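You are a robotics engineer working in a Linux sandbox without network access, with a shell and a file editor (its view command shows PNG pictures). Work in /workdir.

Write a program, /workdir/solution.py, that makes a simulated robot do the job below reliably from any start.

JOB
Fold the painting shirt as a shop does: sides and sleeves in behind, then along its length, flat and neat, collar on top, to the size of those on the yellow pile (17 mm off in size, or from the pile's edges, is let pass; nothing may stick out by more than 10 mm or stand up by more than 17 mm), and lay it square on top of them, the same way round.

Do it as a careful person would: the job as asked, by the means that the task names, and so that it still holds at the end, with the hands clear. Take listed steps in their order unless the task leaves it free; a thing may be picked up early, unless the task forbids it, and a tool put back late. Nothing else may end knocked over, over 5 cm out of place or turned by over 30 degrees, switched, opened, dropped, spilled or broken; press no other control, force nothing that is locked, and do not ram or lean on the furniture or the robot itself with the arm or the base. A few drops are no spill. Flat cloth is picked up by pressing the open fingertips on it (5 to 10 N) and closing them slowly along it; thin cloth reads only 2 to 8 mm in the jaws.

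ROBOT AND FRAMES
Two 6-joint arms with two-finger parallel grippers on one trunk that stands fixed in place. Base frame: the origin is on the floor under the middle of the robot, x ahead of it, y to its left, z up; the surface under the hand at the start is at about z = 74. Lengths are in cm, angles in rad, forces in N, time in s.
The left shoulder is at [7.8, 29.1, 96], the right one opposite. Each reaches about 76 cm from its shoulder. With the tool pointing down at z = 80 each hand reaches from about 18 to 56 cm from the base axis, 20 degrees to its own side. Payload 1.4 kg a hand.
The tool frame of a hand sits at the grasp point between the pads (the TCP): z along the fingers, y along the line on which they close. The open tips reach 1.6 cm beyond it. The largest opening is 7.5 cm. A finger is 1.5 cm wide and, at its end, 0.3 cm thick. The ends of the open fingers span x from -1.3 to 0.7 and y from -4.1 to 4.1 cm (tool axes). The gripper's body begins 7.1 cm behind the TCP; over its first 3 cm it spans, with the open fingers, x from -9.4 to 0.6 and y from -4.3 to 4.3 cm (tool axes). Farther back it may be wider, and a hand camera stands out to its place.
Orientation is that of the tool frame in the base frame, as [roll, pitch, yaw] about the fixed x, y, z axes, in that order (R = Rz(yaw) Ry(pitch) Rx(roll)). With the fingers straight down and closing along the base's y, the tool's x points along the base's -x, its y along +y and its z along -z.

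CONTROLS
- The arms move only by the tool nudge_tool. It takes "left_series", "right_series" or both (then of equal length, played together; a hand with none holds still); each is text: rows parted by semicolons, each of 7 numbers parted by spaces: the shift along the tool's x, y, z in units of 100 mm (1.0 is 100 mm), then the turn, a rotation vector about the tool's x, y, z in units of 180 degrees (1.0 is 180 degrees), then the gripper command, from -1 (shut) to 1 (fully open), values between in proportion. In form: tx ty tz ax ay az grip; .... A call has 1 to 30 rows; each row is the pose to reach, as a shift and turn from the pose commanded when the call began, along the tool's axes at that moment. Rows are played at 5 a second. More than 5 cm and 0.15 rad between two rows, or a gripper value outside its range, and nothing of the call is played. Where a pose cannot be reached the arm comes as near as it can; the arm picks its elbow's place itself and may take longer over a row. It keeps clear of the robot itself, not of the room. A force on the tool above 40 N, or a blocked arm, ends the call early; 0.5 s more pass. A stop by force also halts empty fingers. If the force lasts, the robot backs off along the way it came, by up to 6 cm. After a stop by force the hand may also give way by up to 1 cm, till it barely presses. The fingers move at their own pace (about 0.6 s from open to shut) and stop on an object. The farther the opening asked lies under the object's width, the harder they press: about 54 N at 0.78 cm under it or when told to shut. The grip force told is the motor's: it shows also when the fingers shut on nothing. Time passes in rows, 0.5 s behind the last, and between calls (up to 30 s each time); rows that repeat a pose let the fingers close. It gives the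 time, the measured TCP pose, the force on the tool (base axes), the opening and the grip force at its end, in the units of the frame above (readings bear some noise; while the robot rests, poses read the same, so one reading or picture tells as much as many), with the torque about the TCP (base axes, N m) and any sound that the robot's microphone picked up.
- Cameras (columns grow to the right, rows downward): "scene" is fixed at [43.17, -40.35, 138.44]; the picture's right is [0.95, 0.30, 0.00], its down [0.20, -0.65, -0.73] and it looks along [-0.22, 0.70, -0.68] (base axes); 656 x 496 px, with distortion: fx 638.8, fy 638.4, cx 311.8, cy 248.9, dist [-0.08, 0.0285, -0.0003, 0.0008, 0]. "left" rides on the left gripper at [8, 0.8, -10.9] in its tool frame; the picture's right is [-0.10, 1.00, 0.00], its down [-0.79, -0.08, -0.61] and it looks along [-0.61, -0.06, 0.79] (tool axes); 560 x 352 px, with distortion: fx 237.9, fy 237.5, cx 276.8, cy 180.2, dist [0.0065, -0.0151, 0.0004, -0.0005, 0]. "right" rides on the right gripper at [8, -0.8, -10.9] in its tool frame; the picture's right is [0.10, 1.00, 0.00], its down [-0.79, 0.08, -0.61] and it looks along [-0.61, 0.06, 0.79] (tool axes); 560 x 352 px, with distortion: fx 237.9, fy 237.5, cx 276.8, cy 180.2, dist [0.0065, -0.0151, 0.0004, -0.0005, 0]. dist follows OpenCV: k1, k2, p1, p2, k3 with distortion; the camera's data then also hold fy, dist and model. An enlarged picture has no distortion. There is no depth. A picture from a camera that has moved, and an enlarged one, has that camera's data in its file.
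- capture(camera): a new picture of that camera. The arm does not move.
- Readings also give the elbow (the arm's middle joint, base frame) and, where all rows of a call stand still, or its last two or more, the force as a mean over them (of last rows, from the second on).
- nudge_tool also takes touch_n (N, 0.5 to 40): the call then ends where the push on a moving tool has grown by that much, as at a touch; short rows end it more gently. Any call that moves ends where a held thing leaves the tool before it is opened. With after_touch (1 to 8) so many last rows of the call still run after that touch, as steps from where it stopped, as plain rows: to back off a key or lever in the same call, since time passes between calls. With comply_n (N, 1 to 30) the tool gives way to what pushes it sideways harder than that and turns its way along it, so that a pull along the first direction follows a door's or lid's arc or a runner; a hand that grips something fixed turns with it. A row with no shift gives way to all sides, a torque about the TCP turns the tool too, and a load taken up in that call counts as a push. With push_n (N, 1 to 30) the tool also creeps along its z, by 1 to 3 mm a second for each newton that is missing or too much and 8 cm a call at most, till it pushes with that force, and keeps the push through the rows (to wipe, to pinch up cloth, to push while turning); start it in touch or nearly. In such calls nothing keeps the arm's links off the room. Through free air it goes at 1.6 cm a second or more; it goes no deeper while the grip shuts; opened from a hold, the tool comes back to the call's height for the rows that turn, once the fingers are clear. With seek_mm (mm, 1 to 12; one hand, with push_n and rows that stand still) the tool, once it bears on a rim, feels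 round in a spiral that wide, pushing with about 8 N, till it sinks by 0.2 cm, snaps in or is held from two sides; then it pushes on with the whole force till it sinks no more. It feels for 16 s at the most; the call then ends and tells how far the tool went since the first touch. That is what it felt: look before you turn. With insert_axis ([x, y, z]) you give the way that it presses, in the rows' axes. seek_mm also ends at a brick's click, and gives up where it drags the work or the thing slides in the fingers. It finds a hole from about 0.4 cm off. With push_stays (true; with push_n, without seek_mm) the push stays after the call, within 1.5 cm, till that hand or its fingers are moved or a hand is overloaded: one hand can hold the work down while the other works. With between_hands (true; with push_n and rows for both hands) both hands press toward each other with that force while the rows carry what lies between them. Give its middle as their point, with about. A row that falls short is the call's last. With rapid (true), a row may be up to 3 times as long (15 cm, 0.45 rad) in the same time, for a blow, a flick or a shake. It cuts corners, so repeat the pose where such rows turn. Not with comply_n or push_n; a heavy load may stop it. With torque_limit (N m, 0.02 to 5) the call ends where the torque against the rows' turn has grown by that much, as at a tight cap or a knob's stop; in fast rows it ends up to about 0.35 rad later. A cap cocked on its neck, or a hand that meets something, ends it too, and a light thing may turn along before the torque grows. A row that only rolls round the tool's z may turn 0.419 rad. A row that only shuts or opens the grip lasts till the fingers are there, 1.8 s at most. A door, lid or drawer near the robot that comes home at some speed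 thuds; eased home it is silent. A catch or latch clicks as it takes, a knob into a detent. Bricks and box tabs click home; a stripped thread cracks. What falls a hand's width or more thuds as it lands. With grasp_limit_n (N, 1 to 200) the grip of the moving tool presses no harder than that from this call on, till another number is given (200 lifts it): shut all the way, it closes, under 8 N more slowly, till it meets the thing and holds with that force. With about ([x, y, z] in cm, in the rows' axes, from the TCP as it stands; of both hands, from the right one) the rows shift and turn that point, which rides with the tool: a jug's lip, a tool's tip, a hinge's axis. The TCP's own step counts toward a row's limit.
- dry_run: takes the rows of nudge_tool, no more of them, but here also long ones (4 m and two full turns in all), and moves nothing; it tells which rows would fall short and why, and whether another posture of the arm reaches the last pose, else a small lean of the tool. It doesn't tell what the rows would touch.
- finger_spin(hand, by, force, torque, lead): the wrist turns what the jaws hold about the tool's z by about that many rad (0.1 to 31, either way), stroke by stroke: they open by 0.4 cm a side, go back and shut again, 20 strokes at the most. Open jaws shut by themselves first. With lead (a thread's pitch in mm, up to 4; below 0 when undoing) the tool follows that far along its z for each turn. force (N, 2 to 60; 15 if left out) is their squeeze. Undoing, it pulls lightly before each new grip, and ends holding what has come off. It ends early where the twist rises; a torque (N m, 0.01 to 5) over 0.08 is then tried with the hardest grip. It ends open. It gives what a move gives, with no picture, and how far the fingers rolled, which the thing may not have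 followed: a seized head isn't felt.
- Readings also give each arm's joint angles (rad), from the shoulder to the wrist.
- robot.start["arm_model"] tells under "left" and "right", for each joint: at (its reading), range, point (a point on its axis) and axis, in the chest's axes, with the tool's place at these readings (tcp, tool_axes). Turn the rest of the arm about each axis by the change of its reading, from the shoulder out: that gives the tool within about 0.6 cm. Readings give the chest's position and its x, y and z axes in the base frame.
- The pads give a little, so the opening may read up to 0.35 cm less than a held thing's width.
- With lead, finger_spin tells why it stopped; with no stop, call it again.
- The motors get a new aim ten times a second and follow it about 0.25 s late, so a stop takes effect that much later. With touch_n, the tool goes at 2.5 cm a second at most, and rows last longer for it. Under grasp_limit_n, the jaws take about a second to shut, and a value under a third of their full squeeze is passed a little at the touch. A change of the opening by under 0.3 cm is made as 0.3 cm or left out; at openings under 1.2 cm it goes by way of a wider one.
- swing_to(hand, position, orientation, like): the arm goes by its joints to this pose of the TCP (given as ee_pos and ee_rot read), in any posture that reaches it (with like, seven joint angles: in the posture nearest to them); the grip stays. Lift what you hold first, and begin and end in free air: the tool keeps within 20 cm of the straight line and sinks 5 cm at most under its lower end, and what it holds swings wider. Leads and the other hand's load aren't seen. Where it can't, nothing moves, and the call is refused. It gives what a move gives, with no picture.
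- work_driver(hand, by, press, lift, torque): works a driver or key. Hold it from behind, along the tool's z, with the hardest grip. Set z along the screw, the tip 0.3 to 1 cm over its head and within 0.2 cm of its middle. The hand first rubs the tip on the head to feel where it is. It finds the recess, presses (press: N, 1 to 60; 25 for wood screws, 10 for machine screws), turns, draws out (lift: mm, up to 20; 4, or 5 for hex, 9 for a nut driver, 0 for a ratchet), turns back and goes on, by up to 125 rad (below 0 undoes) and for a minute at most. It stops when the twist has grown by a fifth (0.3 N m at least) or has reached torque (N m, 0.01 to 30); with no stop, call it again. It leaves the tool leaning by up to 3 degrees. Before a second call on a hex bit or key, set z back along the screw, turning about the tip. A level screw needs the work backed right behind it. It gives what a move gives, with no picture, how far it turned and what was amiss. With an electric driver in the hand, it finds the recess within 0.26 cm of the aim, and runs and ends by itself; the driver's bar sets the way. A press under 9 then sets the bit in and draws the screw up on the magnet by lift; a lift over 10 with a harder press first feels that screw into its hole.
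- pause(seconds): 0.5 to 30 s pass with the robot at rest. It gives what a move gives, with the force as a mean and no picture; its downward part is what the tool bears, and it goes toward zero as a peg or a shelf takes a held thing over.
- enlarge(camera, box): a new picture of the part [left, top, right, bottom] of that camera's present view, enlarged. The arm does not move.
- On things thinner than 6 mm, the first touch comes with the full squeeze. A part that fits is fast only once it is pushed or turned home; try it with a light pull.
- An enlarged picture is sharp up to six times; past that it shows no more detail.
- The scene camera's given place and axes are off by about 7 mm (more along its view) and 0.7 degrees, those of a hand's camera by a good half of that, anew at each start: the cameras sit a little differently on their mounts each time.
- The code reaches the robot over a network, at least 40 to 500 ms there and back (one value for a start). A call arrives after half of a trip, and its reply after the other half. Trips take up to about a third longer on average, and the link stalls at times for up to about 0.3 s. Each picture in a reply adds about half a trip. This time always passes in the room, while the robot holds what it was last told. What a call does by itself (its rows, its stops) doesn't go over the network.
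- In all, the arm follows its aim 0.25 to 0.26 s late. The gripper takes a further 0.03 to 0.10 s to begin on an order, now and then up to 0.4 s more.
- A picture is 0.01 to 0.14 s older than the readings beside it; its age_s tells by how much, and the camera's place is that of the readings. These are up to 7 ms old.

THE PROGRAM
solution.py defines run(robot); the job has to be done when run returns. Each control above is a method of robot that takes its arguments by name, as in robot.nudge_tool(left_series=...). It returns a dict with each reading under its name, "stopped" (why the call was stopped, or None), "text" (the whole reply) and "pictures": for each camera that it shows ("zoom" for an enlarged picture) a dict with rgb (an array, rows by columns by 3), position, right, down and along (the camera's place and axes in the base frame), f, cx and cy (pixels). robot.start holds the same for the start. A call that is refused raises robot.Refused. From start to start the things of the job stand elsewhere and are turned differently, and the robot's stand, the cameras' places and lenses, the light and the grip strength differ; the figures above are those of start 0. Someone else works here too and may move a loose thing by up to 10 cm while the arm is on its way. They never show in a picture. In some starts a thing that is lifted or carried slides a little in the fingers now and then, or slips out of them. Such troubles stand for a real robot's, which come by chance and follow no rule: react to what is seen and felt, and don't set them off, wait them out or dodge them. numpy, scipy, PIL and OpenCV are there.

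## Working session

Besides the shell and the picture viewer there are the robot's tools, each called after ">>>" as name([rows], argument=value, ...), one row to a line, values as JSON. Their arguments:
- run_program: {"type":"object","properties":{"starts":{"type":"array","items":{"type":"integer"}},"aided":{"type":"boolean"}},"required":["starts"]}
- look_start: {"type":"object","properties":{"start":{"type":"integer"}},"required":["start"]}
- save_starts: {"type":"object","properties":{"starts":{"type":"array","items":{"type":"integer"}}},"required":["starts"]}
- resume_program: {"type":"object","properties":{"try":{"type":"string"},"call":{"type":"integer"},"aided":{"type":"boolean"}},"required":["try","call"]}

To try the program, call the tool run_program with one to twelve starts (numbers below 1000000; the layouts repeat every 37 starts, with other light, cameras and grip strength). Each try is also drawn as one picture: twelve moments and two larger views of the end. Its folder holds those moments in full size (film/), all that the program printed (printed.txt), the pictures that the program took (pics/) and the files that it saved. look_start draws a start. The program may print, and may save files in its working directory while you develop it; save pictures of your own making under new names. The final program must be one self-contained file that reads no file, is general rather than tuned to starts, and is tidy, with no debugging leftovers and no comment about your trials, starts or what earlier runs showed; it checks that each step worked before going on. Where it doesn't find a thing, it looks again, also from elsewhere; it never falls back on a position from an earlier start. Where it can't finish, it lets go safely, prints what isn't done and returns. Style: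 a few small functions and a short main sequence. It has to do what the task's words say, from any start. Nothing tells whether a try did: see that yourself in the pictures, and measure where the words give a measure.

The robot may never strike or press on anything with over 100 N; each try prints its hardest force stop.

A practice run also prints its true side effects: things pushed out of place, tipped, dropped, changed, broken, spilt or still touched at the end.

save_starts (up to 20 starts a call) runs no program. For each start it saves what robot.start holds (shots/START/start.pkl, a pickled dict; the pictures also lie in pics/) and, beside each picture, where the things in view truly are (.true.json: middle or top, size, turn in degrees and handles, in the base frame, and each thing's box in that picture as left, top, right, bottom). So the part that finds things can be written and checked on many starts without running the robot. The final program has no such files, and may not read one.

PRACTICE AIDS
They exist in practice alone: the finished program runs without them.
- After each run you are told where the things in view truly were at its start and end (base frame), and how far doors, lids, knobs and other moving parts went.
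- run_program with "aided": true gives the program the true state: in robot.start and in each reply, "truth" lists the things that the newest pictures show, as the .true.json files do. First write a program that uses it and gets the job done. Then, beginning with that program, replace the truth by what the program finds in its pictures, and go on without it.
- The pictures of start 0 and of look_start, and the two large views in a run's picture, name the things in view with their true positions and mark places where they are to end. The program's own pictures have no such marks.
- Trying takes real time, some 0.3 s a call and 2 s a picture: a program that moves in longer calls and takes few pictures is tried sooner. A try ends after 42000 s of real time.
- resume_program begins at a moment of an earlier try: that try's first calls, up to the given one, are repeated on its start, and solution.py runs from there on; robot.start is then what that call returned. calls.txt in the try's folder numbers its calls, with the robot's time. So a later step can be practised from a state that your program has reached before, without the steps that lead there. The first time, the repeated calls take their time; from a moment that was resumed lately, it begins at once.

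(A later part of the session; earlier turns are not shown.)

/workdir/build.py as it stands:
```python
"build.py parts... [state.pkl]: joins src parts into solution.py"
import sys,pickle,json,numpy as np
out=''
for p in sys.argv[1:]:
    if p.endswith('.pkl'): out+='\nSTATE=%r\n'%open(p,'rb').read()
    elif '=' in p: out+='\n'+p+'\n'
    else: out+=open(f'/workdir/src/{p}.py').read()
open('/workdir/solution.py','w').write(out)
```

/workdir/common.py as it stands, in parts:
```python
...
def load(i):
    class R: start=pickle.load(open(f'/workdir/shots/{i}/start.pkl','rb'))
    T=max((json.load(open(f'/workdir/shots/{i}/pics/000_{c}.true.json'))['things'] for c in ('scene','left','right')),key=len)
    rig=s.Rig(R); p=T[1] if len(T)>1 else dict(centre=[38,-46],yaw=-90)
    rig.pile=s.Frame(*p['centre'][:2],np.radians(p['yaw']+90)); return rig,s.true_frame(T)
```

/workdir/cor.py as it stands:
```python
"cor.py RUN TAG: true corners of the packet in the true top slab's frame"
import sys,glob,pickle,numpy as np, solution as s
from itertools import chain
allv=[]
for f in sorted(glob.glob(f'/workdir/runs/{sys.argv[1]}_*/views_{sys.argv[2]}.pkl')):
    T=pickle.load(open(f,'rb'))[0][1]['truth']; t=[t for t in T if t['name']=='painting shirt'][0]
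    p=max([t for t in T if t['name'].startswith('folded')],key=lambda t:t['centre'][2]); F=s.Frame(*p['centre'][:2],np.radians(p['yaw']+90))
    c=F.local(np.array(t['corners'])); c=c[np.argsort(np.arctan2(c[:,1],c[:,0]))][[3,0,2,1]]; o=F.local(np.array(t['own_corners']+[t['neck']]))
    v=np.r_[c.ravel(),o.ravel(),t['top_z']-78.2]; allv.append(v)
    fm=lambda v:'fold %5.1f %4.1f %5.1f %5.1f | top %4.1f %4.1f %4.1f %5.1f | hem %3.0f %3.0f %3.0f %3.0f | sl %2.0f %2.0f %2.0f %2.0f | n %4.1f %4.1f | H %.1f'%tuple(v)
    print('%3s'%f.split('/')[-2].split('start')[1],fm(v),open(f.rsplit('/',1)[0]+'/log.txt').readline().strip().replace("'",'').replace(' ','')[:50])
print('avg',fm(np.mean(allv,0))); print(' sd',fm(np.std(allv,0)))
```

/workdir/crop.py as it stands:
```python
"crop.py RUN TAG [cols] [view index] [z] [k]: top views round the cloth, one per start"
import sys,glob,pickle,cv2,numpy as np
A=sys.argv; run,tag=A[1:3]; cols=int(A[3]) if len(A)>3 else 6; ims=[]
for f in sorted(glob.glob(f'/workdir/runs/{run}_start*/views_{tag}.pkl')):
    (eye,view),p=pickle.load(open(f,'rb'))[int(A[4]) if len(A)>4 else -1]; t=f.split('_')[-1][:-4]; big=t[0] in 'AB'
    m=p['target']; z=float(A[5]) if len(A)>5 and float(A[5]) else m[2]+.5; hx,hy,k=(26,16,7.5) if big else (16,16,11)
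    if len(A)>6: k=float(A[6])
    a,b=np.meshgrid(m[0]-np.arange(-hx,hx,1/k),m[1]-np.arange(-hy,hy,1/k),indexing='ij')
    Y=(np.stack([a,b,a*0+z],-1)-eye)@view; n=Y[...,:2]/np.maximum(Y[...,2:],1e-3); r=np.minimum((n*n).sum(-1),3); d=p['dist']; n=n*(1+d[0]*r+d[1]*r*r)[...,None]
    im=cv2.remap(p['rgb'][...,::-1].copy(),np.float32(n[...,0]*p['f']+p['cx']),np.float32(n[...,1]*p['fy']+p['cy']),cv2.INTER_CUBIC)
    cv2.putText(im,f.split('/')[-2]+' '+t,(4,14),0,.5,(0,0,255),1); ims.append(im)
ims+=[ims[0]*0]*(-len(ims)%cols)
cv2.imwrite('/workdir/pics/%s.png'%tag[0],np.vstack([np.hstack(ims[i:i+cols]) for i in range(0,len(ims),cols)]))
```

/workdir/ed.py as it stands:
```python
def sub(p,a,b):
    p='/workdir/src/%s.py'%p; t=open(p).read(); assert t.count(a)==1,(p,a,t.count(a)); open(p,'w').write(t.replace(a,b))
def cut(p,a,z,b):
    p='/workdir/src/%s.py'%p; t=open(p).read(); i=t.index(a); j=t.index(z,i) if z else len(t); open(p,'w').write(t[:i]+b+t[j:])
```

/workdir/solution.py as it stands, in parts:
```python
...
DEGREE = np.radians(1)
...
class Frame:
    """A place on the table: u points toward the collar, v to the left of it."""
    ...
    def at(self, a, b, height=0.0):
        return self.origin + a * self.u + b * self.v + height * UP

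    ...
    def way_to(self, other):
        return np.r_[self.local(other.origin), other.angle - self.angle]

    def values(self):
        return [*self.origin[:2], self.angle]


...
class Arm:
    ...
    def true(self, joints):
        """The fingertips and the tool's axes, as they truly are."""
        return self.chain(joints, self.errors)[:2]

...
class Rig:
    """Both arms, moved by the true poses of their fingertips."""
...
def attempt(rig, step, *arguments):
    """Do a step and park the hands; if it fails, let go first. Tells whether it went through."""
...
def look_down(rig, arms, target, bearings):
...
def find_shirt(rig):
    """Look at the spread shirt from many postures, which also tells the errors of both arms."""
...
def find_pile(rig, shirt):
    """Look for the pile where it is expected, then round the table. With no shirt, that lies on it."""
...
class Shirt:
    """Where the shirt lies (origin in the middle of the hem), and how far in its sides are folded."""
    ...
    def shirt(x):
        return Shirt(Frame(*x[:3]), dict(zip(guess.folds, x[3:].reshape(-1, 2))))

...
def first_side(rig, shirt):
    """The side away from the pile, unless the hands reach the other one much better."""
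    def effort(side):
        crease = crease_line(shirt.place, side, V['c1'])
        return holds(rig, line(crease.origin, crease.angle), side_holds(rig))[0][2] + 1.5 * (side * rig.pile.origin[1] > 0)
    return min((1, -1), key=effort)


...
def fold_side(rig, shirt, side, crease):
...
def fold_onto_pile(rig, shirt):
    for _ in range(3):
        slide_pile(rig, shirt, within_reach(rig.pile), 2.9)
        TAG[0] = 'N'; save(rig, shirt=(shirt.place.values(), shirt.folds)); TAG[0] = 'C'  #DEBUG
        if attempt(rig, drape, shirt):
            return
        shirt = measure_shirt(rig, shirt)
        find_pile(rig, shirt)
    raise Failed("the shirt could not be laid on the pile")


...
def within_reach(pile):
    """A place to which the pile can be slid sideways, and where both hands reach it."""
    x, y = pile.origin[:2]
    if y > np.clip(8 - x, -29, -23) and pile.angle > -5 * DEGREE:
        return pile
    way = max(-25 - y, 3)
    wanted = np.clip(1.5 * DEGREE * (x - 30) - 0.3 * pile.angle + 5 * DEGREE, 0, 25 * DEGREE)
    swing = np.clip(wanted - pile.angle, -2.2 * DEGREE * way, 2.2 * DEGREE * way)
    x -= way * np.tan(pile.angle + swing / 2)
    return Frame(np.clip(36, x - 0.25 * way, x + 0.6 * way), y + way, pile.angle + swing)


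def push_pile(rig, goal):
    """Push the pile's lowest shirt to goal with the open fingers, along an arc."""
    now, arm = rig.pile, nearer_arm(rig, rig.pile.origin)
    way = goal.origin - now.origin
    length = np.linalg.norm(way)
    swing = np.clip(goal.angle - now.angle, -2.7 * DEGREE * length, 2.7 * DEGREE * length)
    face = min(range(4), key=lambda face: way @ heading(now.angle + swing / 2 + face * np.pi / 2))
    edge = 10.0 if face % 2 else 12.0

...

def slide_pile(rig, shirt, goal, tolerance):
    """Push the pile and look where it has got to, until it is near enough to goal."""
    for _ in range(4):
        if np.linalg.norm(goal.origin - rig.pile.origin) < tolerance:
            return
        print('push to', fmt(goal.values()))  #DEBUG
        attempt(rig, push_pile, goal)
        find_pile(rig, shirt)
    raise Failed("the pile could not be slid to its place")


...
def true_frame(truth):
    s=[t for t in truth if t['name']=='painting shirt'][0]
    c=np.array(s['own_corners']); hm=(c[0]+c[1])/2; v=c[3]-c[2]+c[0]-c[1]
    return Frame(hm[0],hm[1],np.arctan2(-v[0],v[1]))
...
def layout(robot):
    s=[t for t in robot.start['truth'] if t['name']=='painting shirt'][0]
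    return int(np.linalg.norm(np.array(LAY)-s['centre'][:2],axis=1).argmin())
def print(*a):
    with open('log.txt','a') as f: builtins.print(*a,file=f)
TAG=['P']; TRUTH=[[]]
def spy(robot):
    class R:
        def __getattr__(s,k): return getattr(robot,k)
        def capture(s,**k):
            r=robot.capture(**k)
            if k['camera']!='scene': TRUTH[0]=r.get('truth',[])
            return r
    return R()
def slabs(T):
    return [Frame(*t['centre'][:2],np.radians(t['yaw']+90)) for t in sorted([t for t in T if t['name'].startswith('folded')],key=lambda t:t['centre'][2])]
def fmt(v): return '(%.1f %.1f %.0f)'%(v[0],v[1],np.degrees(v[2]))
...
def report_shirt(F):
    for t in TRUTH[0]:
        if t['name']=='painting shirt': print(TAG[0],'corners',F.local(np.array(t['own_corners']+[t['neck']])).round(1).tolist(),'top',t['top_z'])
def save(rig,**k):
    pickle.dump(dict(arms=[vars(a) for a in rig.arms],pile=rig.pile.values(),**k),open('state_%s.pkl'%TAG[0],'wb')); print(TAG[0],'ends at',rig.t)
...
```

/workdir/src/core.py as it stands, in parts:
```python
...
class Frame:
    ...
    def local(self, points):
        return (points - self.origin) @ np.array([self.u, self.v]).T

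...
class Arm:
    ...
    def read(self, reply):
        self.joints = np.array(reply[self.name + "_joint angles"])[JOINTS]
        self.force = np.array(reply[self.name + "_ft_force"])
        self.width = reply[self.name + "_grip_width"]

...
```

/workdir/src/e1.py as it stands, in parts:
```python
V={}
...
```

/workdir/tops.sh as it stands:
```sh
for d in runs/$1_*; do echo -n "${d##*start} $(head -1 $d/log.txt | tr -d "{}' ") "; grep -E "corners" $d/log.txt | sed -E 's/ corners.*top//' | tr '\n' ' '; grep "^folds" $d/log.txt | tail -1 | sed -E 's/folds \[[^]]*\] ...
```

View /workdir/pics/C.png

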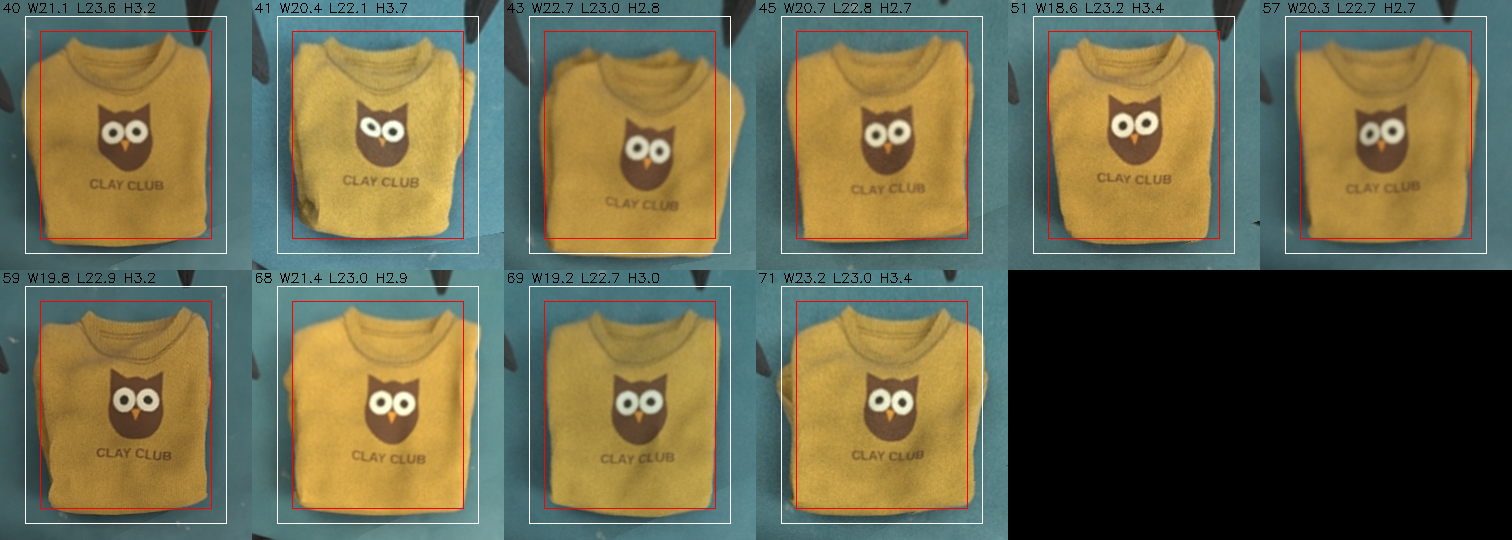

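```bash
cd /workdir; export OMP_NUM_THREADS=1; python - <<'E'
from ed import *
cut('job','    way = max(-25 - y, 3)','def push_pile','''    way = max(-25 - y, 3)
    wanted = min(1.5 * DEGREE * (x - 27) - 0.3 * pile.angle, 2 * np.arctan((x - 34) / way) - pile.angle)
    wanted = np.clip(wanted, -7 * DEGREE, 25 * DEGREE)
    swing = np.clip(wanted - pile.angle, -2.2 * DEGREE * way, 2.2 * DEGREE * way)
    return Frame(x - way * np.tan(pile.angle + swing / 2), y + way, pile.angle + swing)


''')
cut('job','def slide_pile',None,'''def slide_pile(rig, shirt, goal, pushes):
    """Push the pile and look where it has got to, until it is near goal. Tells how far off it stays."""
    for _ in range(pushes):
        if np.linalg.norm(goal.origin - rig.pile.origin) < 2.9:
            break
        print('push to', fmt(goal.values()))  #DEBUG
        attempt(rig, push_pile, goal)
        find_pile(rig, shirt)
    return np.linalg.norm(goal.origin - rig.pile.origin)
''')
sub('job','within_reach(rig.pile), 2.9)','within_reach(rig.pile), 2)')
open('src/e1.py','w').write('''V={}
BASE=dict(c1=(9.4,9.1),c2=(8.4,8.1),drag=2.5,a=21.0,half=4.0,end=-8.8,lift=27.5,far=11,down=25.5,taut=.7,w=7.3,pc=5,F=10,left=.5,open=3,st=0,slope=0,high=18,back=0)
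A=dict(st=.7); B=dict(st=1.5); S=dict(slope=.15)
VAR={24:{},26:A,2:B,16:S,7:{**A,**S},4:{**A,**S},5:{},18:A,19:B,21:S,35:{**B,**S},36:A}
def check(rig,tag):
    TAG[0]=tag; look_down(rig,[rig.right],rig.pile.at(0,0,5),(.7,-.7)); report_shirt(slabs(TRUTH[0])[1])
def run(robot):
    robot=spy(robot); rig=Rig(robot); V.update(BASE); V.update(VAR.get(layout(robot),{})); print(VAR.get(layout(robot))); t=time.time()
    try:
        TAG[0]='P'; shirt=Shirt(find_shirt(rig),{}); print('shirt err',fmt(true_frame(robot.start['truth']).way_to(shirt.place)))
        find_pile(rig,shirt); home=rig.pile; save(rig)
        side=first_side(rig,shirt)
        TAG[0]='A'; shirt=fold_side(rig,shirt,side,V['c1']); report_shirt(shirt.place)
        TAG[0]='B'; shirt=fold_side(rig,shirt,-side,V['c2']); report_shirt(shirt.place)
        TAG[0]='N'; fold_onto_pile(rig,shirt); check(rig,'C'); save(rig)
        attempt(rig,pat,[(5,4.8),(5,-4.8),(0,-4.8),(0,4.8),(-5,4.8),(-5,-4.8),(-9.7,-4.8),(-9.7,4.8)]); check(rig,'E')
        TAG[0]='D'; print('home off',slide_pile(rig,None,home,3))
    except (Failed,robot.Refused) as e: print('FAIL',e)
    print('real',time.time()-t)
''')
E
python build.py core plan see job dbg e1; python - <<'E'
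import solution as s, json, numpy as np
for i in range(37):
    T=max((json.load(open(f'/workdir/shots/{i}/pics/000_{c}.true.json'))['things'] for c in ('scene','left','right')),key=len)
    S=s.slabs(T); F=s.true_frame(T)
    print(i,'shirt',s.fmt(F.values()), S and (s.fmt(S[0].values()), s.fmt(s.within_reach(S[0]).values())))
E
(python mock.py 24 26 2 16 7 4 > m1.txt & python mock.py 5 18 19 21 35 36 > m2.txt; wait); cat m1.txt m2.txt
```

```text
0 shirt (22.5 3.9 15) ('(34.3 -35.6 -26)', '(37.0 -25.0 -3)')
1 shirt (18.9 0.5 -3) ('(42.2 -46.2 -15)', '(40.3 -25.0 25)')
2 shirt (23.4 -5.8 7) ('(33.9 -48.5 3)', '(34.0 -25.0 -3)')
3 shirt (20.4 -11.5 3) ('(37.2 -46.2 -18)', '(36.7 -25.0 21)')
4 shirt (28.5 14.7 1) ('(39.1 -28.1 28)', '(39.1 -28.1 28)')
5 shirt (29.4 -9.7 8) ('(40.9 -48.4 -27)', '(41.4 -25.0 24)')
6 shirt (23.8 6.1 -2) ('(45.1 -38.5 -7)', '(43.2 -25.0 23)')
7 shirt (21.3 14.5 -4) ('(33.8 -21.6 -4)', '(33.8 -21.6 -4)')
8 shirt (26.4 -8.9 26) ('(34.8 -45.0 -33)', '(38.7 -25.0 11)')
9 shirt (21.8 8.4 -5) ('(34.4 -32.6 6)', '(34.0 -25.0 0)')
10 shirt (20.8 4.6 -5) ('(38.6 -36.8 14)', '(35.7 -25.0 13)')
11 shirt (23.9 9.0 8) ('(50.6 -31.5 9)', '(48.7 -25.0 23)')
12 shirt (19.4 4.8 -0) ('(43.4 -41.1 -20)', '(44.0 -25.0 15)')
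13 shirt (26.1 -0.1 5) ('(38.8 -42.4 10)', '(35.0 -25.0 15)')
14 shirt (24.4 -4.5 11) ('(46.2 -45.2 -27)', '(47.9 -25.0 17)')
15 shirt (23.0 -3.0 4) []
16 shirt (23.9 -0.4 5) ('(32.0 -31.4 -2)', '(32.5 -25.0 -7)')
17 shirt (24.1 -7.0 18) ('(35.7 -46.3 -19)', '(35.7 -25.0 19)')
18 shirt (29.2 8.8 5) ('(46.1 -35.8 -9)', '(45.6 -25.0 15)')
19 shirt (28.0 3.8 8) ('(41.5 -43.0 19)', '(35.8 -25.0 16)')
20 shirt (19.1 15.6 -4) ('(37.2 -36.4 0)', '(35.7 -25.0 15)')
21 shirt (28.4 2.1 16) ('(41.6 -35.0 28)', '(37.8 -25.0 14)')
22 shirt (23.1 -3.1 10) ('(33.8 -40.2 -25)', '(36.0 -25.0 8)')
23 shirt (21.0 -0.7 8) ('(32.0 -32.1 -2)', '(32.6 -25.0 -7)')
24 shirt (24.9 0.0 17) ('(30.9 -36.4 7)', '(30.9 -25.0 -7)')
25 shirt (20.4 1.3 12) ('(36.5 -40.4 10)', '(34.0 -25.0 8)')
26 shirt (20.2 3.6 -4) ('(32.2 -40.7 12)', '(31.5 -25.0 -7)')
27 shirt (23.9 0.4 5) ('(40.0 -41.1 -6)', '(37.8 -25.0 21)')
28 shirt (20.7 8.0 -8) ('(38.5 -42.1 19)', '(34.0 -25.0 10)')
29 shirt (21.4 1.7 13) ('(32.7 -34.8 -22)', '(34.6 -25.0 -0)')
30 shirt (20.2 -1.7 -2) ('(34.8 -38.1 3)', '(34.0 -25.0 4)')
31 shirt (22.9 2.4 5) ('(38.7 -32.0 3)', '(37.5 -25.0 17)')
32 shirt (23.0 -3.3 11) ('(33.8 -45.1 -29)', '(36.2 -25.0 15)')
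33 shirt (24.7 -7.9 9) ('(35.3 -43.4 -4)', '(34.0 -25.0 12)')
34 shirt (21.0 5.8 13) ('(35.5 -37.1 -18)', '(36.5 -25.0 9)')
35 shirt (30.6 -0.2 16) ('(40.8 -35.0 -15)', '(41.5 -25.0 7)')
36 shirt (27.0 9.4 -6) ('(44.7 -39.0 23)', '(39.2 -25.0 20)')

 24 0.9/1.2@23 g5 | 0.9/1.3@9 g5 | push to (30.9 -25.0 -7) | 0.0/0.0@0 | 0.6/1.9@30 g5 | 0.0/0.3@6 | push to (30.9 -36.4 7) | 0.0/0.0@0 | 
 26 1.7/1.7@0 g2 | 1.0/1.5@9 g5 | push to (31.5 -25.0 -7) | 0.0/0.0@0 | 0.6/1.7@30 g5 | 0.0/0.2@6 | push to (32.2 -40.7 12) | 0.0/0.0@0 | 
 2 1.4/1.4@6 g3 | 1.1/1.6@9 g4 | push to (34.0 -25.0 -3) | 0.1/0.1@0 | 0.6/0.6@31 g5 | 0.0/0.0@2 | push to (33.9 -48.5 3) | 0.0/0.0@0 | 
 16 1.4/1.4@0 g2 | 1.1/1.3@9 g5 | push to (32.5 -25.0 -7) | 0.0/0.0@0 | 0.6/1.4@30 g5 | 0.0/0.1@6 | push to (32.0 -31.4 -2) | 0.0/0.0@0 | 
 7 travel via left [-0.52 -0.32  2.11  1.25  0.83  1.4 ] [-0.46  0.3   2.43  0.37  0.61  1.7 ] | 1.5/1.5@0 g3 | 1.4/1.4@0 g3 | 0.6/0.8@31 g5 | 0.0/0.0@2 | 
 4 travel via left [-0.06  0.59  1.35  1.16  1.14  1.7 ] [-0.45 -0.01  1.85  1.18  0.85  1.4 ] | travel via left [-0.06  0.59  1.35  1.16  1.14  1.7 ] [-0.43  0.52  2.08  0.48  0.61  1.7 ] | 1.4/1.9@6 g3 | 1.4/1.5@23 g3 | 0.6/1.4@18 g5 | 0.0/0.0@2 | 
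 5 1.6/1.9@6 g3 | 1.5/1.5@0 g3 | push to (41.4 -25.0 24) | 0.0/0.0@28 | 0.6/1.4@18 g5 | 0.0/0.0@2 | push to (40.9 -48.4 -27) | 0.0/0.0@28 | 
 18 1.6/1.9@23 g2 | 1.4/1.7@9 g2 | push to (45.6 -25.0 15) | 0.0/0.0@17 | 0.6/1.4@18 g5 | 0.0/0.0@2 | push to (46.1 -35.8 -9) | 0.0/0.0@18 | 
 19 1.3/1.7@21 g2 | 1.2/1.7@9 g4 | push to (35.8 -25.0 16) | 0.3/0.3@0 | 0.6/0.9@18 g5 | 0.0/0.0@2 | push to (41.5 -43.0 19) | 0.0/0.0@24 | 
 21 1.2/1.3@23 g4 | 1.0/1.2@21 g6 | push to (37.8 -25.0 14) | 0.2/0.2@0 | 0.6/0.9@18 g5 | 0.0/0.0@2 | push to (41.6 -35.0 28) | 0.0/0.0@17 | 
 35 1.3/1.5@22 g4 | 1.2/1.4@9 g5 | push to (41.5 -25.0 7) | 0.0/0.0@17 | 0.6/1.0@18 g5 | 0.0/0.0@2 | push to (40.8 -35.0 -15) | 0.0/0.0@17 | 
 36 2.0/2.1@1 g2 | 1.2/1.9@9 g4 | push to (39.2 -25.0 20) | 0.4/0.4@0 | 0.6/1.2@18 g5 | 0.0/0.0@2 | push to (44.7 -39.0 23) | 0.0/0.0@21 | 
```

>>> run_program(starts=[98,100,76,90,81,78,79,92,93,95,109,110], aided=true)

```text
start 98: the program ran to its end; ended at 207 s after 159 calls; force stops 0; side effects: none; picture: runs/025_start98/film.png
truly, at the start (base frame, cm): painting shirt middle [47.0, 6.8, 74.2], its own corners (two of the hem, then the upper outer ends) [[20.0, 16.0, 74.2], [29.7, -15.9, 74.2], [65.3, -14.0, 74.3], [50.6, 34.3, 74.3]], the middle of its top edge [66.4, 12.7, 74.2], 100% lying open; folded painting shirt middle [29.8, -37.6, 77.1], turned -81.0 degrees; folded painting shirt middle [30.9, -36.4, 75.0], turned -83.0 degrees
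truly, at the end (base frame, cm): painting shirt middle [27.0, -36.9, 79.3], its own corners (two of the hem, then the upper outer ends) [[33.9, -33.1, 78.7], [35.5, -41.7, 78.6], [32.9, -33.0, 80.2], [31.3, -34.9, 78.7]], the middle of its top edge [39.5, -36.4, 78.4], 30% lying open; folded painting shirt middle [29.5, -37.0, 77.1], turned -84.0 degrees; folded painting shirt middle [30.8, -36.2, 75.0], turned -84.0 degrees

start 100: the program ran to its end; ended at 239 s after 162 calls; force stops 0; side effects: none; picture: runs/025_start100/film.png
truly, at the start (base frame, cm): painting shirt middle [43.3, 2.0, 74.2], its own corners (two of the hem, then the upper outer ends) [[21.4, 20.2, 74.2], [19.1, -13.0, 74.2], [53.0, -24.0, 74.3], [56.5, 26.3, 74.3]], the middle of its top edge [63.5, 0.5, 74.2], 100% lying open; folded painting shirt middle [31.2, -41.9, 77.1], turned -75.0 degrees; folded painting shirt middle [32.2, -40.7, 75.0], turned -78.0 degrees
truly, at the end (base frame, cm): painting shirt middle [28.5, -40.9, 79.4], its own corners (two of the hem, then the upper outer ends) [[33.4, -32.4, 78.3], [34.9, -42.4, 78.6], [32.1, -35.2, 79.6], [31.3, -41.6, 78.9]], the middle of its top edge [40.9, -36.9, 78.3], 29% lying open; folded painting shirt middle [30.6, -41.7, 77.1], turned -78.0 degrees; folded painting shirt middle [31.8, -40.6, 75.0], turned -78.0 degrees

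start 76: the program ran to its end; ended at 241 s after 166 calls; force stops 0; side effects: none; picture: runs/025_start76/film.png
truly, at the start (base frame, cm): painting shirt middle [46.4, -3.0, 74.2], its own corners (two of the hem, then the upper outer ends) [[21.4, 10.7, 74.2], [25.5, -22.4, 74.2], [60.9, -26.7, 74.3], [54.7, 23.4, 74.3]], the middle of its top edge [66.5, -0.6, 74.2], 100% lying open; folded painting shirt middle [32.7, -49.2, 77.1], turned -85.0 degrees; folded painting shirt middle [33.9, -48.5, 75.0], turned -87.0 degrees
truly, at the end (base frame, cm): painting shirt middle [29.9, -47.2, 79.4], its own corners (two of the hem, then the upper outer ends) [[38.9, -42.5, 78.3], [36.3, -51.6, 78.6], [34.8, -41.3, 80.3], [35.8, -50.0, 78.7]], the middle of its top edge [42.5, -47.4, 78.3], 29% lying open; folded painting shirt middle [32.0, -48.8, 77.1], turned -88.0 degrees; folded painting shirt middle [33.3, -48.2, 75.0], turned -88.0 degrees

start 90: the program ran to its end; ended at 271 s after 156 calls; force stops 0; side effects: none; picture: runs/025_start90/film.png
truly, at the start (base frame, cm): painting shirt middle [46.9, 1.8, 74.2], its own corners (two of the hem, then the upper outer ends) [[22.3, 16.2, 74.2], [25.4, -17.0, 74.2], [60.7, -22.3, 74.3], [56.0, 27.9, 74.3]], the middle of its top edge [67.1, 3.6, 74.2], 100% lying open; folded painting shirt middle [31.0, -31.7, 77.1], turned -90.0 degrees; folded painting shirt middle [32.0, -31.4, 75.0], turned -92.0 degrees
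truly, at the end (base frame, cm): painting shirt middle [29.4, -29.7, 79.3], its own corners (two of the hem, then the upper outer ends) [[36.0, -22.1, 76.1], [36.8, -35.0, 78.3], [35.8, -24.5, 79.1], [34.8, -33.3, 78.3]], the middle of its top edge [41.9, -31.4, 78.3], 28% lying open; folded painting shirt middle [30.6, -31.1, 77.1], turned -93.0 degrees; folded painting shirt middle [31.7, -31.1, 75.0], turned -93.0 degrees

start 81: the program ran to its end; ended at 199 s after 126 calls; force stops 0; side effects: none; picture: runs/025_start81/film.png
truly, at the start (base frame, cm): painting shirt middle [44.4, 13.0, 74.2], its own corners (two of the hem, then the upper outer ends) [[22.4, 31.1, 74.2], [20.2, -2.1, 74.2], [54.2, -13.0, 74.3], [57.5, 37.4, 74.3]], the middle of its top edge [64.7, 11.6, 74.2], 100% lying open; folded painting shirt middle [32.8, -21.8, 77.1], turned -91.0 degrees; folded painting shirt middle [33.8, -21.7, 75.0], turned -94.0 degrees
truly, at the end (base frame, cm): painting shirt middle [31.6, -20.6, 79.3], its own corners (two of the hem, then the upper outer ends) [[40.0, -15.2, 78.3], [39.3, -23.8, 78.8], [35.0, -20.6, 78.6], [39.6, -24.7, 79.8]], the middle of its top edge [44.0, -20.5, 78.3], 30% lying open; folded painting shirt middle [32.8, -21.8, 77.1], turned -91.0 degrees; folded painting shirt middle [33.8, -21.7, 75.0], turned -94.0 degrees

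start 78: the program ran to its end; ended at 226 s after 122 calls; force stops 0; side effects: none; picture: runs/025_start78/film.png
truly, at the start (base frame, cm): painting shirt middle [51.6, 15.1, 74.2], its own corners (two of the hem, then the upper outer ends) [[28.1, 31.3, 74.2], [28.8, -2.0, 74.2], [63.6, -9.9, 74.3], [62.6, 40.6, 74.3]], the middle of its top edge [71.9, 15.5, 74.2], 100% lying open; folded painting shirt middle [38.6, -28.6, 77.1], turned -60.0 degrees; folded painting shirt middle [39.2, -28.1, 75.0], turned -62.0 degrees
truly, at the end (base frame, cm): painting shirt middle [37.3, -29.8, 79.3], its own corners (two of the hem, then the upper outer ends) [[44.5, -23.7, 78.8], [49.5, -34.4, 77.8], [41.4, -29.6, 78.7], [44.9, -31.3, 79.1]], the middle of its top edge [47.6, -25.3, 78.3], 28% lying open; folded painting shirt middle [38.6, -28.6, 77.1], turned -60.0 degrees; folded painting shirt middle [39.2, -28.1, 75.0], turned -62.0 degrees

start 79: the program ran to its end; ended at 238 s after 163 calls; force stops 0; side effects: none; picture: runs/025_start79/film.png
truly, at the start (base frame, cm): painting shirt middle [52.3, -6.6, 74.2], its own corners (two of the hem, then the upper outer ends) [[27.1, 6.8, 74.2], [31.6, -26.2, 74.2], [67.1, -30.1, 74.3], [60.3, 19.9, 74.3]], the middle of its top edge [72.4, -3.9, 74.2], 100% lying open; folded painting shirt middle [40.0, -48.8, 77.1], turned -114.0 degrees; folded painting shirt middle [40.9, -48.4, 75.0], turned -117.0 degrees
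truly, at the end (base frame, cm): painting shirt middle [39.4, -47.9, 79.3], its own corners (two of the hem, then the upper outer ends) [[49.1, -49.9, 78.6], [44.1, -56.0, 78.5], [45.8, -44.7, 79.7], [40.6, -53.4, 79.0]], the middle of its top edge [50.1, -53.3, 78.3], 28% lying open; folded painting shirt middle [41.5, -49.1, 77.1], turned -115.0 degrees; folded painting shirt middle [42.4, -48.8, 75.0], turned -116.0 degrees

start 92: the program ran to its end; ended at 229 s after 146 calls; force stops 0; side effects: sh pile was pushed out of place; picture: runs/025_start92/film.png
truly, at the start (base frame, cm): painting shirt middle [52.3, 10.9, 74.2], its own corners (two of the hem, then the upper outer ends) [[27.7, 25.4, 74.2], [30.8, -7.8, 74.2], [66.0, -13.2, 74.3], [61.4, 37.0, 74.3]], the middle of its top edge [72.5, 12.7, 74.2], 100% lying open; folded painting shirt middle [45.1, -35.5, 77.1], turned -97.0 degrees; folded painting shirt middle [46.1, -35.8, 75.0], turned -99.0 degrees
truly, at the end (base frame, cm): painting shirt middle [41.8, -26.9, 79.6], its own corners (two of the hem, then the upper outer ends) [[48.3, -18.0, 78.5], [50.9, -28.8, 78.5], [45.6, -21.5, 79.7], [46.5, -29.0, 79.0]], the middle of its top edge [53.0, -25.5, 78.3], 27% lying open; folded painting shirt middle [44.9, -26.4, 77.1], turned -73.0 degrees; folded painting shirt middle [45.8, -26.0, 75.0], turned -75.0 degrees

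start 93: the program ran to its end; ended at 250 s after 165 calls; force stops 0; side effects: none; picture: runs/025_start93/film.png
truly, at the start (base frame, cm): painting shirt middle [50.9, 6.9, 74.2], its own corners (two of the hem, then the upper outer ends) [[25.8, 20.3, 74.2], [30.2, -12.7, 74.2], [65.6, -16.6, 74.3], [58.9, 33.4, 74.3]], the middle of its top edge [71.0, 9.6, 74.2], 100% lying open; folded painting shirt middle [40.7, -43.8, 77.1], turned -68.0 degrees; folded painting shirt middle [41.5, -43.0, 75.0], turned -71.0 degrees
truly, at the end (base frame, cm): painting shirt middle [38.5, -45.4, 79.5], its own corners (two of the hem, then the upper outer ends) [[45.2, -36.7, 78.6], [47.0, -48.3, 78.6], [43.1, -39.2, 80.3], [43.9, -47.7, 79.6]], the middle of its top edge [50.7, -43.2, 78.3], 29% lying open; folded painting shirt middle [40.3, -44.8, 77.1], turned -76.0 degrees; folded painting shirt middle [41.0, -42.9, 75.0], turned -71.0 degrees

start 95: the program ran to its end; ended at 221 s after 158 calls; force stops 0; side effects: none; picture: runs/025_start95/film.png
truly, at the start (base frame, cm): painting shirt middle [50.7, 8.5, 74.2], its own corners (two of the hem, then the upper outer ends) [[23.8, 18.1, 74.2], [33.0, -13.9, 74.2], [68.7, -12.6, 74.3], [54.7, 35.8, 74.2]], the middle of its top edge [70.2, 14.1, 74.2], 100% lying open; folded painting shirt middle [41.0, -35.5, 77.1], turned -60.0 degrees; folded painting shirt middle [41.6, -35.0, 75.0], turned -62.0 degrees
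truly, at the end (base frame, cm): painting shirt middle [39.6, -37.7, 79.2], its own corners (two of the hem, then the upper outer ends) [[45.8, -28.2, 78.9], [50.2, -41.3, 78.6], [43.7, -31.6, 79.5], [46.0, -38.5, 78.7]], the middle of its top edge [50.3, -32.4, 78.3], 30% lying open; folded painting shirt middle [41.3, -38.4, 77.1], turned -69.0 degrees; folded painting shirt middle [42.2, -37.6, 75.0], turned -69.0 degrees

start 109: the program ran to its end; ended at 261 s after 159 calls; force stops 0; side effects: none; picture: runs/025_start109/film.png
truly, at the start (base frame, cm): painting shirt middle [52.8, 6.2, 74.2], its own corners (two of the hem, then the upper outer ends) [[26.0, 15.8, 74.2], [35.1, -16.2, 74.2], [70.7, -15.0, 74.3], [56.9, 33.6, 74.3]], the middle of its top edge [72.3, 11.7, 74.2], 100% lying open; folded painting shirt middle [39.8, -34.8, 77.1], turned -102.0 degrees; folded painting shirt middle [40.8, -35.0, 75.0], turned -105.0 degrees
truly, at the end (base frame, cm): painting shirt middle [38.2, -32.8, 79.2], its own corners (two of the hem, then the upper outer ends) [[48.0, -28.4, 78.3], [44.9, -41.1, 78.5], [44.9, -30.2, 79.4], [41.9, -37.6, 78.9]], the middle of its top edge [49.9, -36.1, 78.3], 30% lying open; folded painting shirt middle [40.6, -34.0, 77.1], turned -104.0 degrees; folded painting shirt middle [41.2, -34.9, 75.0], turned -103.0 degrees

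start 110: the program ran to its end; ended at 238 s after 160 calls; force stops 0; side effects: none; picture: runs/025_start110/film.png
truly, at the start (base frame, cm): painting shirt middle [50.1, 7.1, 74.2], its own corners (two of the hem, then the upper outer ends) [[28.7, 26.0, 74.2], [25.4, -7.2, 74.2], [59.0, -19.1, 74.3], [63.9, 31.1, 74.3]], the middle of its top edge [70.3, 5.2, 74.2], 100% lying open; folded painting shirt middle [44.0, -39.5, 77.1], turned -64.0 degrees; folded painting shirt middle [44.7, -39.0, 75.0], turned -67.0 degrees
truly, at the end (base frame, cm): painting shirt middle [42.1, -40.9, 79.3], its own corners (two of the hem, then the upper outer ends) [[49.3, -37.1, 78.8], [54.1, -44.0, 78.7], [45.9, -35.4, 79.1], [50.5, -44.2, 79.6]], the middle of its top edge [53.0, -36.7, 78.3], 27% lying open; folded painting shirt middle [44.3, -39.8, 77.1], turned -65.0 degrees; folded painting shirt middle [44.7, -38.6, 75.0], turned -67.0 degrees
```

```bash
cd /workdir; export OMP_NUM_THREADS=1; python fin.py 025 E 6 9; python cor.py 025 E; bash tops.sh 025; python crop.py 025 B 12 -1 0 4.6; tail -22 runs/025_start92/log.txt | cut -c1-200; grep -h -E "STOP|Drawing" runs/025_*/log.txt | cut -c1-170
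```

```text
100 fold -12.5  7.5 -10.3  -8.1 | top  8.7 10.3 11.4  -6.0 | hem   5   9   4  -2 | sl  3  6  1  0 | n 11.0  2.7 | H 3.3 {st:0.7}
109 fold -12.7  9.2 -12.4  -8.0 | top  8.1 10.2  8.9  -8.7 | hem   6   8   6  -6 | sl  3  5  2 -3 | n  9.5  0.3 | H 3.0 {st:1.5,slope:0.15}
110 fold -11.9  8.7 -12.7  -6.2 | top  9.1  8.5  5.6 -10.7 | hem   6   1   7  -8 | sl  3  4  4 -6 | n  9.1 -0.4 | H 2.9 {st:0.7}
 76 fold -11.5  9.0 -10.8  -6.8 | top  8.9 10.0 10.3  -6.8 | hem   7   6   4  -3 | sl  3  7  4 -1 | n 10.5  1.1 | H 4.6 {st:1.5}
 78 fold -10.0  8.8 -11.7  -7.6 | top  9.8  7.2  6.8 -11.2 | hem   8   1   7 -10 | sl  2 -2  4 -5 | n  9.4 -1.6 | H 3.2 {st:0.7,slope:0.15}
 79 fold -11.9  8.9 -12.9  -7.1 | top  8.9  8.5  8.7  -8.8 | hem   7   2   5  -5 | sl  2  6  1 -4 | n  9.5 -0.2 | H 3.1 {}
 81 fold -11.4  8.0 -11.1  -7.5 | top  9.8 10.3 10.3  -7.6 | hem   7   7   7  -2 | sl  2  1  7 -3 | n 11.2  1.5 | H 3.2 {st:0.7,slope:0.15}
 90 fold -11.3  8.2  -9.4  -7.5 | top  9.4 10.4 10.6  -7.4 | hem   5  10   6  -3 | sl  5  7  4 -2 | n 11.3  0.5 | H 4.1 {slope:0.15}
 93 fold -11.6  7.6 -11.3  -8.3 | top  8.9  9.2 10.1  -8.8 | hem   7   7   6  -5 | sl  4  5  3 -4 | n 10.2 -0.8 | H 3.3 {st:1.5}
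 95 fold -11.7  8.2 -11.2  -7.8 | top  8.1 11.1 10.8  -6.9 | hem   8   7   7  -6 | sl  5  5  4 -2 | n 10.3  1.2 | H 3.0 {slope:0.15}
 98 fold -11.8  9.9 -12.2  -8.4 | top  9.0  9.4  8.4 -10.1 | hem   5   3   5  -5 | sl  4  4  2  2 | n  9.9 -0.4 | H 3.3 {}
avg fold -11.7  8.5 -11.4  -7.6 | top  9.0  9.5  9.3  -8.5 | hem   6   6   6  -5 | sl  3  4  3 -3 | n 10.2  0.4 | H 3.4
 sd fold   0.7  0.7   1.0   0.7 | top  0.5  1.1  1.7   1.6 | hem   1   3   1   2 | sl  1  3  2  2 | n  0.7  1.2 | H 0.5
100 st:0.7 A 76.3 B 76.5 C 82.9 E 81.5 [1, -1] [9.4 7.1 8.6 8.1]  left 0.72  right 0.88  
109 st:1.5,slope:0.15 A 76.4 B 76.7 C 81.9 E 81.2 [1, -1] [9.8 8.2 9.2 6.9]  left 0.67  right 0.70  
110 st:0.7 A 75.9 B 76.7 C 82.4 E 81.1 [-1, 1] [9.2 7.8 6.4 7.3]  left 0.65  right 0.84  
76 st:1.5 A 76.0 B 76.4 C 83.6 E 82.8 [1, -1] [9.8 7.8 8.4 7.8]  left 0.61  right 0.65  
78 st:0.7,slope:0.15 A 76.1 B 76.5 C 82.6 E 81.4 [-1, 1] [9.9 7.6 8.7 7.2]  left 0.76  right 0.70  
79  A 76.1 B 76.5 C 81.7 E 81.3 [1, -1] [9.2 7.4 8.2 7.9]  left 0.68  right 0.79  
81 st:0.7,slope:0.15 A 76.4 B 76.1 C 83.1 E 81.4 [-1, 1] [ 7.7 10.   9.4  7.5]  left 0.76  right 0.69  
90 slope:0.15 A 76.1 B 76.8 C 82.9 E 82.3 [1, -1] [9.7 8.8 8.4 6.4]  left 0.63  right 0.79  
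92 st:0.7 A 76.8 B 76.7 [1, -1] [ 8.7  7.9 10.3  5.9]  left 0.67  right 0.70  FAIL the shirt does not lie flat 
93 st:1.5 A 76.5 B 76.4 C 82.2 E 81.5 [1, -1] [9.5 8.3 8.8 7.1]  left 0.62  right 0.64  
95 slope:0.15 A 76.6 B 76.8 C 82.3 E 81.2 [1, -1] [ 7.6  7.8 10.3  7.2]  left 0.63  right 0.63  
98  A 76.5 B 76.8 C 83.1 E 81.5 [1, -1] [9.3 9.5 9.1 8.5]  left 0.81  right 0.67  
changed [np.int64(0), np.int64(41)]
press left 8.00 0.1 15.1 right 8.00 -0.1 7.7
shut 119.8 left 0.45 [-0.2  0.1 -0.1] right 0.31 [-0.1 -0.2 -0.1]
held [(0.45, [-0.2, 0.1, 0.3]), (0.31, [-0.0, 0.1, -0.1])]
folds [26.7 10.8] 10.2 [1, -1] [ 8.7  7.9 10.3  5.9] eyes [32.6 -0. ] [-0.7 -0.2  0.2  4.4]
B corners [[-0.2, 3.3], [-0.3, -4.1], [32.5, 3.1], [33.5, -7.8], [42.2, -0.1]] top 76.7
push to (44.0 -25.0 17)
plan 2 0.0 0.1 17 0.1 gap False
changed [np.int64(0), np.int64(0)]
pile N (44.8 -26.1 19) miss 0.22 err (0.0 0.3 2) lower (1.0 0.1 -2)
N ends at 165.6
plan 4 0.6 1.6 18 0.0 gap 5.2
changed [np.int64(0), np.int64(0)]
press left 10.00 0.2 14.1 right 10.00 -0.6 10.4
shut 183.7 left 0.67 [-0.2 -0.1  0.2] right 0.70 [-0.4 -0.3 -0.7]
held [(0.67, [-0.2, -0.1, 0.4]), (0.67, [-0.1, 0.4, 0.4])]
pile eyes [ 1.2 -1. ]
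held [(0.67, [-0.2, -0.3, 0.4]), (0.67, [-0.4, 0.2, 0.0])]
STOP out of reach [(2.97, [-0.9, 1.9, 2.0]), (2.97, [-1.0, 2.0, -0.3])]
Drawing back: a move ended early: out of reach
FAIL the shirt does not lie flat
real 1111.536691904068
STOP stopped in row 5 (right hand): the held thing left the tool; the commanded pose is now the [(0.45, [-3.0, -0.2, 4.5]), (0.45, [-1.1, -1.3, 2.6])]
STOP stopped in row 5 (right hand): the held thing left the tool; the commanded pose is now the [(0.51, [2.3, -0.9, 4.3]), (0.48, [0.1, 0.0, 3.6])]
STOP stopped in row 8 (left hand): the held thing left the tool; the commanded pose is now the  [(1.53, [-1.5, 1.7, 3.5]), (1.81, [-3.6, -2.4, 2.9])]
STOP stopped in row 8 (left hand): the held thing left the tool; the commanded pose is now the  [(1.76, [-0.4, 0.6, 3.3]), (1.51, [-2.4, -1.7, 2.6])]
STOP stopped in row 5 (right hand): the held thing left the tool; the commanded pose is now the [(0.48, [-2.3, 1.2, 5.8]), (0.61, [0.0, 0.5, 3.9])]
STOP stopped in row 5 (right hand): the held thing left the tool; the commanded pose is now the [(0.46, [-3.7, 1.1, 5.5]), (0.49, [0.1, -1.4, 3.1])]
STOP out of reach [(2.97, [-0.9, 1.9, 2.0]), (2.97, [-1.0, 2.0, -0.3])]
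Drawing back: a move ended early: out of reach
STOP stopped in row 5 (right hand): the held thing left the tool; the commanded pose is now the [(0.51, [-1.0, -0.6, 3.5]), (0.53, [0.2, 0.5, 3.7])]
STOP stopped in row 9 (left hand): the held thing left the tool; the commanded pose is now the  [(1.08, [-1.5, -0.1, 2.2]), (1.31, [-1.9, -1.3, 2.7])]
STOP stopped in row 5 (left hand): the held thing left the tool; the commanded pose is now the  [(0.48, [-7.2, 1.9, 3.1]), (0.52, [1.4, -0.8, 4.0])]
```

View /workdir/pics/C.png

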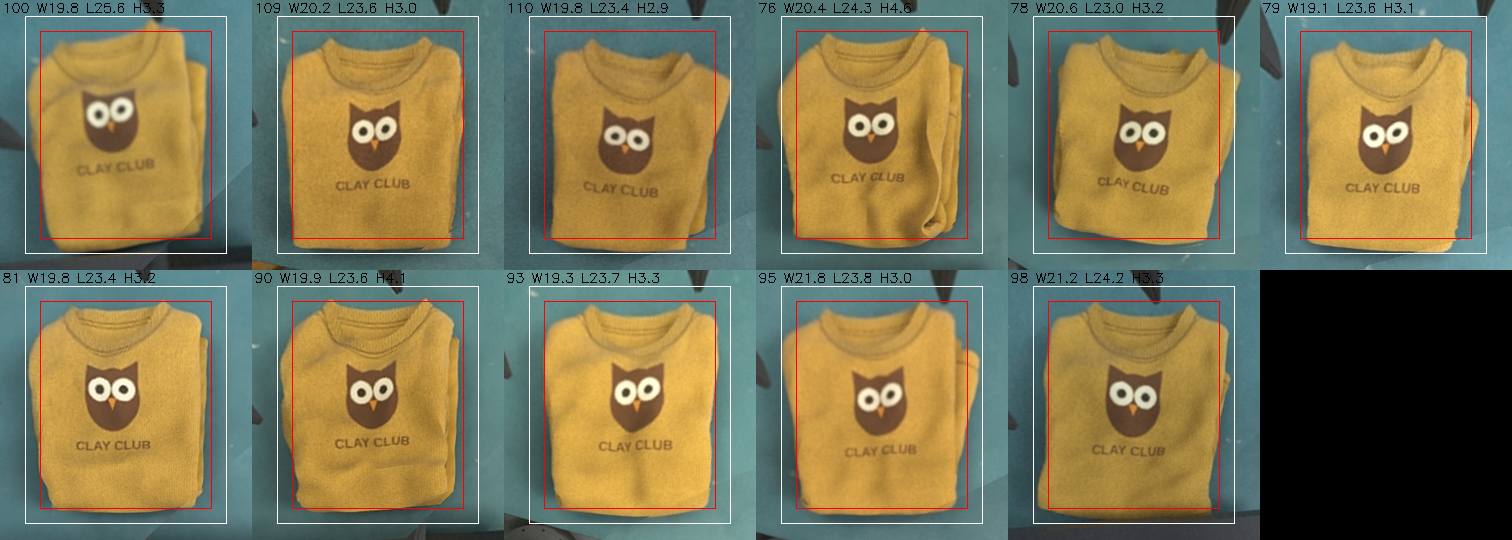

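View /workdir/pics/B.png

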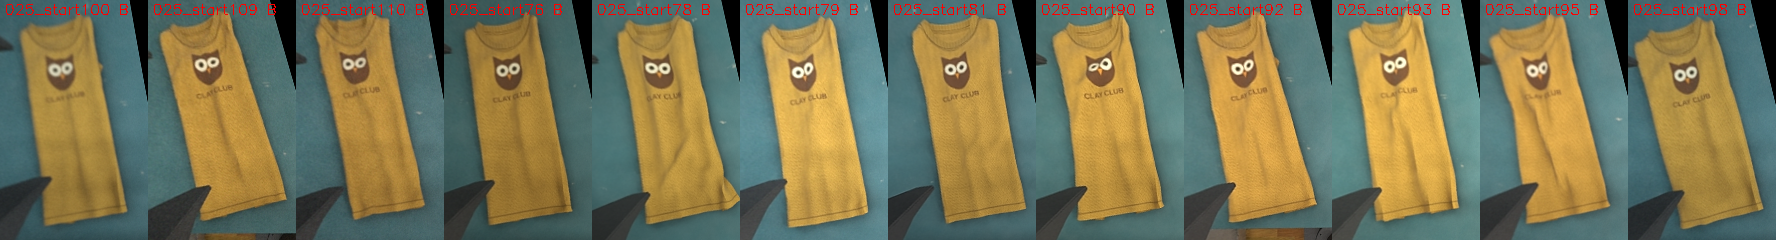

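```bash
cd /workdir; export OMP_NUM_THREADS=1; cat > skew.py <<'E'
import sys,glob,pickle,re,numpy as np, solution as s
rows=[]
for r in sys.argv[1:]:
  for f in sorted(glob.glob(f'/workdir/runs/{r}_*/views_C.pkl')):
    d=f.rsplit('/',1)[0]
    try: T=pickle.load(open(f,'rb'))[0][1]['truth']; t=[t for t in T if t['name']=='painting shirt'][0]; st=pickle.load(open(d+'/state_N.pkl','rb')); p=max([t for t in T if t['name'].startswith('folded')],key=lambda t:t['centre'][2])
    except Exception as e: continue
    F=s.Frame(*st['pile']); L=open(d+'/log.txt').read(); L0=L.split('\n')[0]; L=L[L.rindex('N ends'):]
    if 'C corners' not in L: continue
    c=F.local(np.array(t['corners'])); c=c[np.argsort(np.arctan2(c[:,1],c[:,0]))][[3,0,2,1]]; o=F.local(np.array(t['own_corners']+[t['neck']]))
    num=lambda l:[float(x) for x in re.findall(r'-?\d+\.\d*',l)]
    sh=num([l for l in L.split('\n') if l.startswith('shut')][-1]); pr=num([l for l in L.split('\n') if l.startswith('press')][-1]); he=[num(l) for l in L.split('\n') if l.startswith('held')]
    fold=c[:2,1].mean(); 
    if len(pr)<6: pr=pr*2
    v=[fold,o[4,1]-fold,o[:2,1].mean()-fold,c[1,0]-c[0,0],*st['pile'][:2],np.degrees(st['pile'][2]),sh[4]-sh[8],sh[2]-sh[6],pr[2]-pr[5],he[0][3]-he[0][7],he[1][3]-he[1][7],he[1][1]-he[1][5],st['shirt'][0][0],st['shirt'][0][1],np.degrees(st['shirt'][0][2])]
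    rows.append(v); print(d[14:].replace('_start',' ').ljust(7),' '.join('%5.1f'%x for x in v),L0.replace("'",'').replace(' ','')[:25])
R=np.array(rows); np.set_printoptions(linewidth=200,suppress=True)
print('fold neck hem fskew px py pa  dzshut dxshut dF dzhang dzend dxend sx sy sa'); print(R.mean(0).round(1)); print(R.std(0).round(1)); print(np.corrcoef(R.T)[:4].round(2)); np.save('skew.npy',R)
E
python skew.py 022 023 024 025
```

```text
Traceback (most recent call last):
  File "/workdir/skew.py", line 15, in <module>
    v=[fold,o[4,1]-fold,o[:2,1].mean()-fold,c[1,0]-c[0,0],*st['pile'][:2],np.degrees(st['pile'][2]),sh[4]-sh[8],sh[2]-sh[6],pr[2]-pr[5],he[0][3]-he[0][7],he[1][3]-he[1][7],he[1][1]-he[1][5],st['shirt'][0][0],st['shirt'][0][1],np.degrees(st['shirt'][0][2])]
                                                                                                                                                          ~~^^^
IndexError: list index out of range
```

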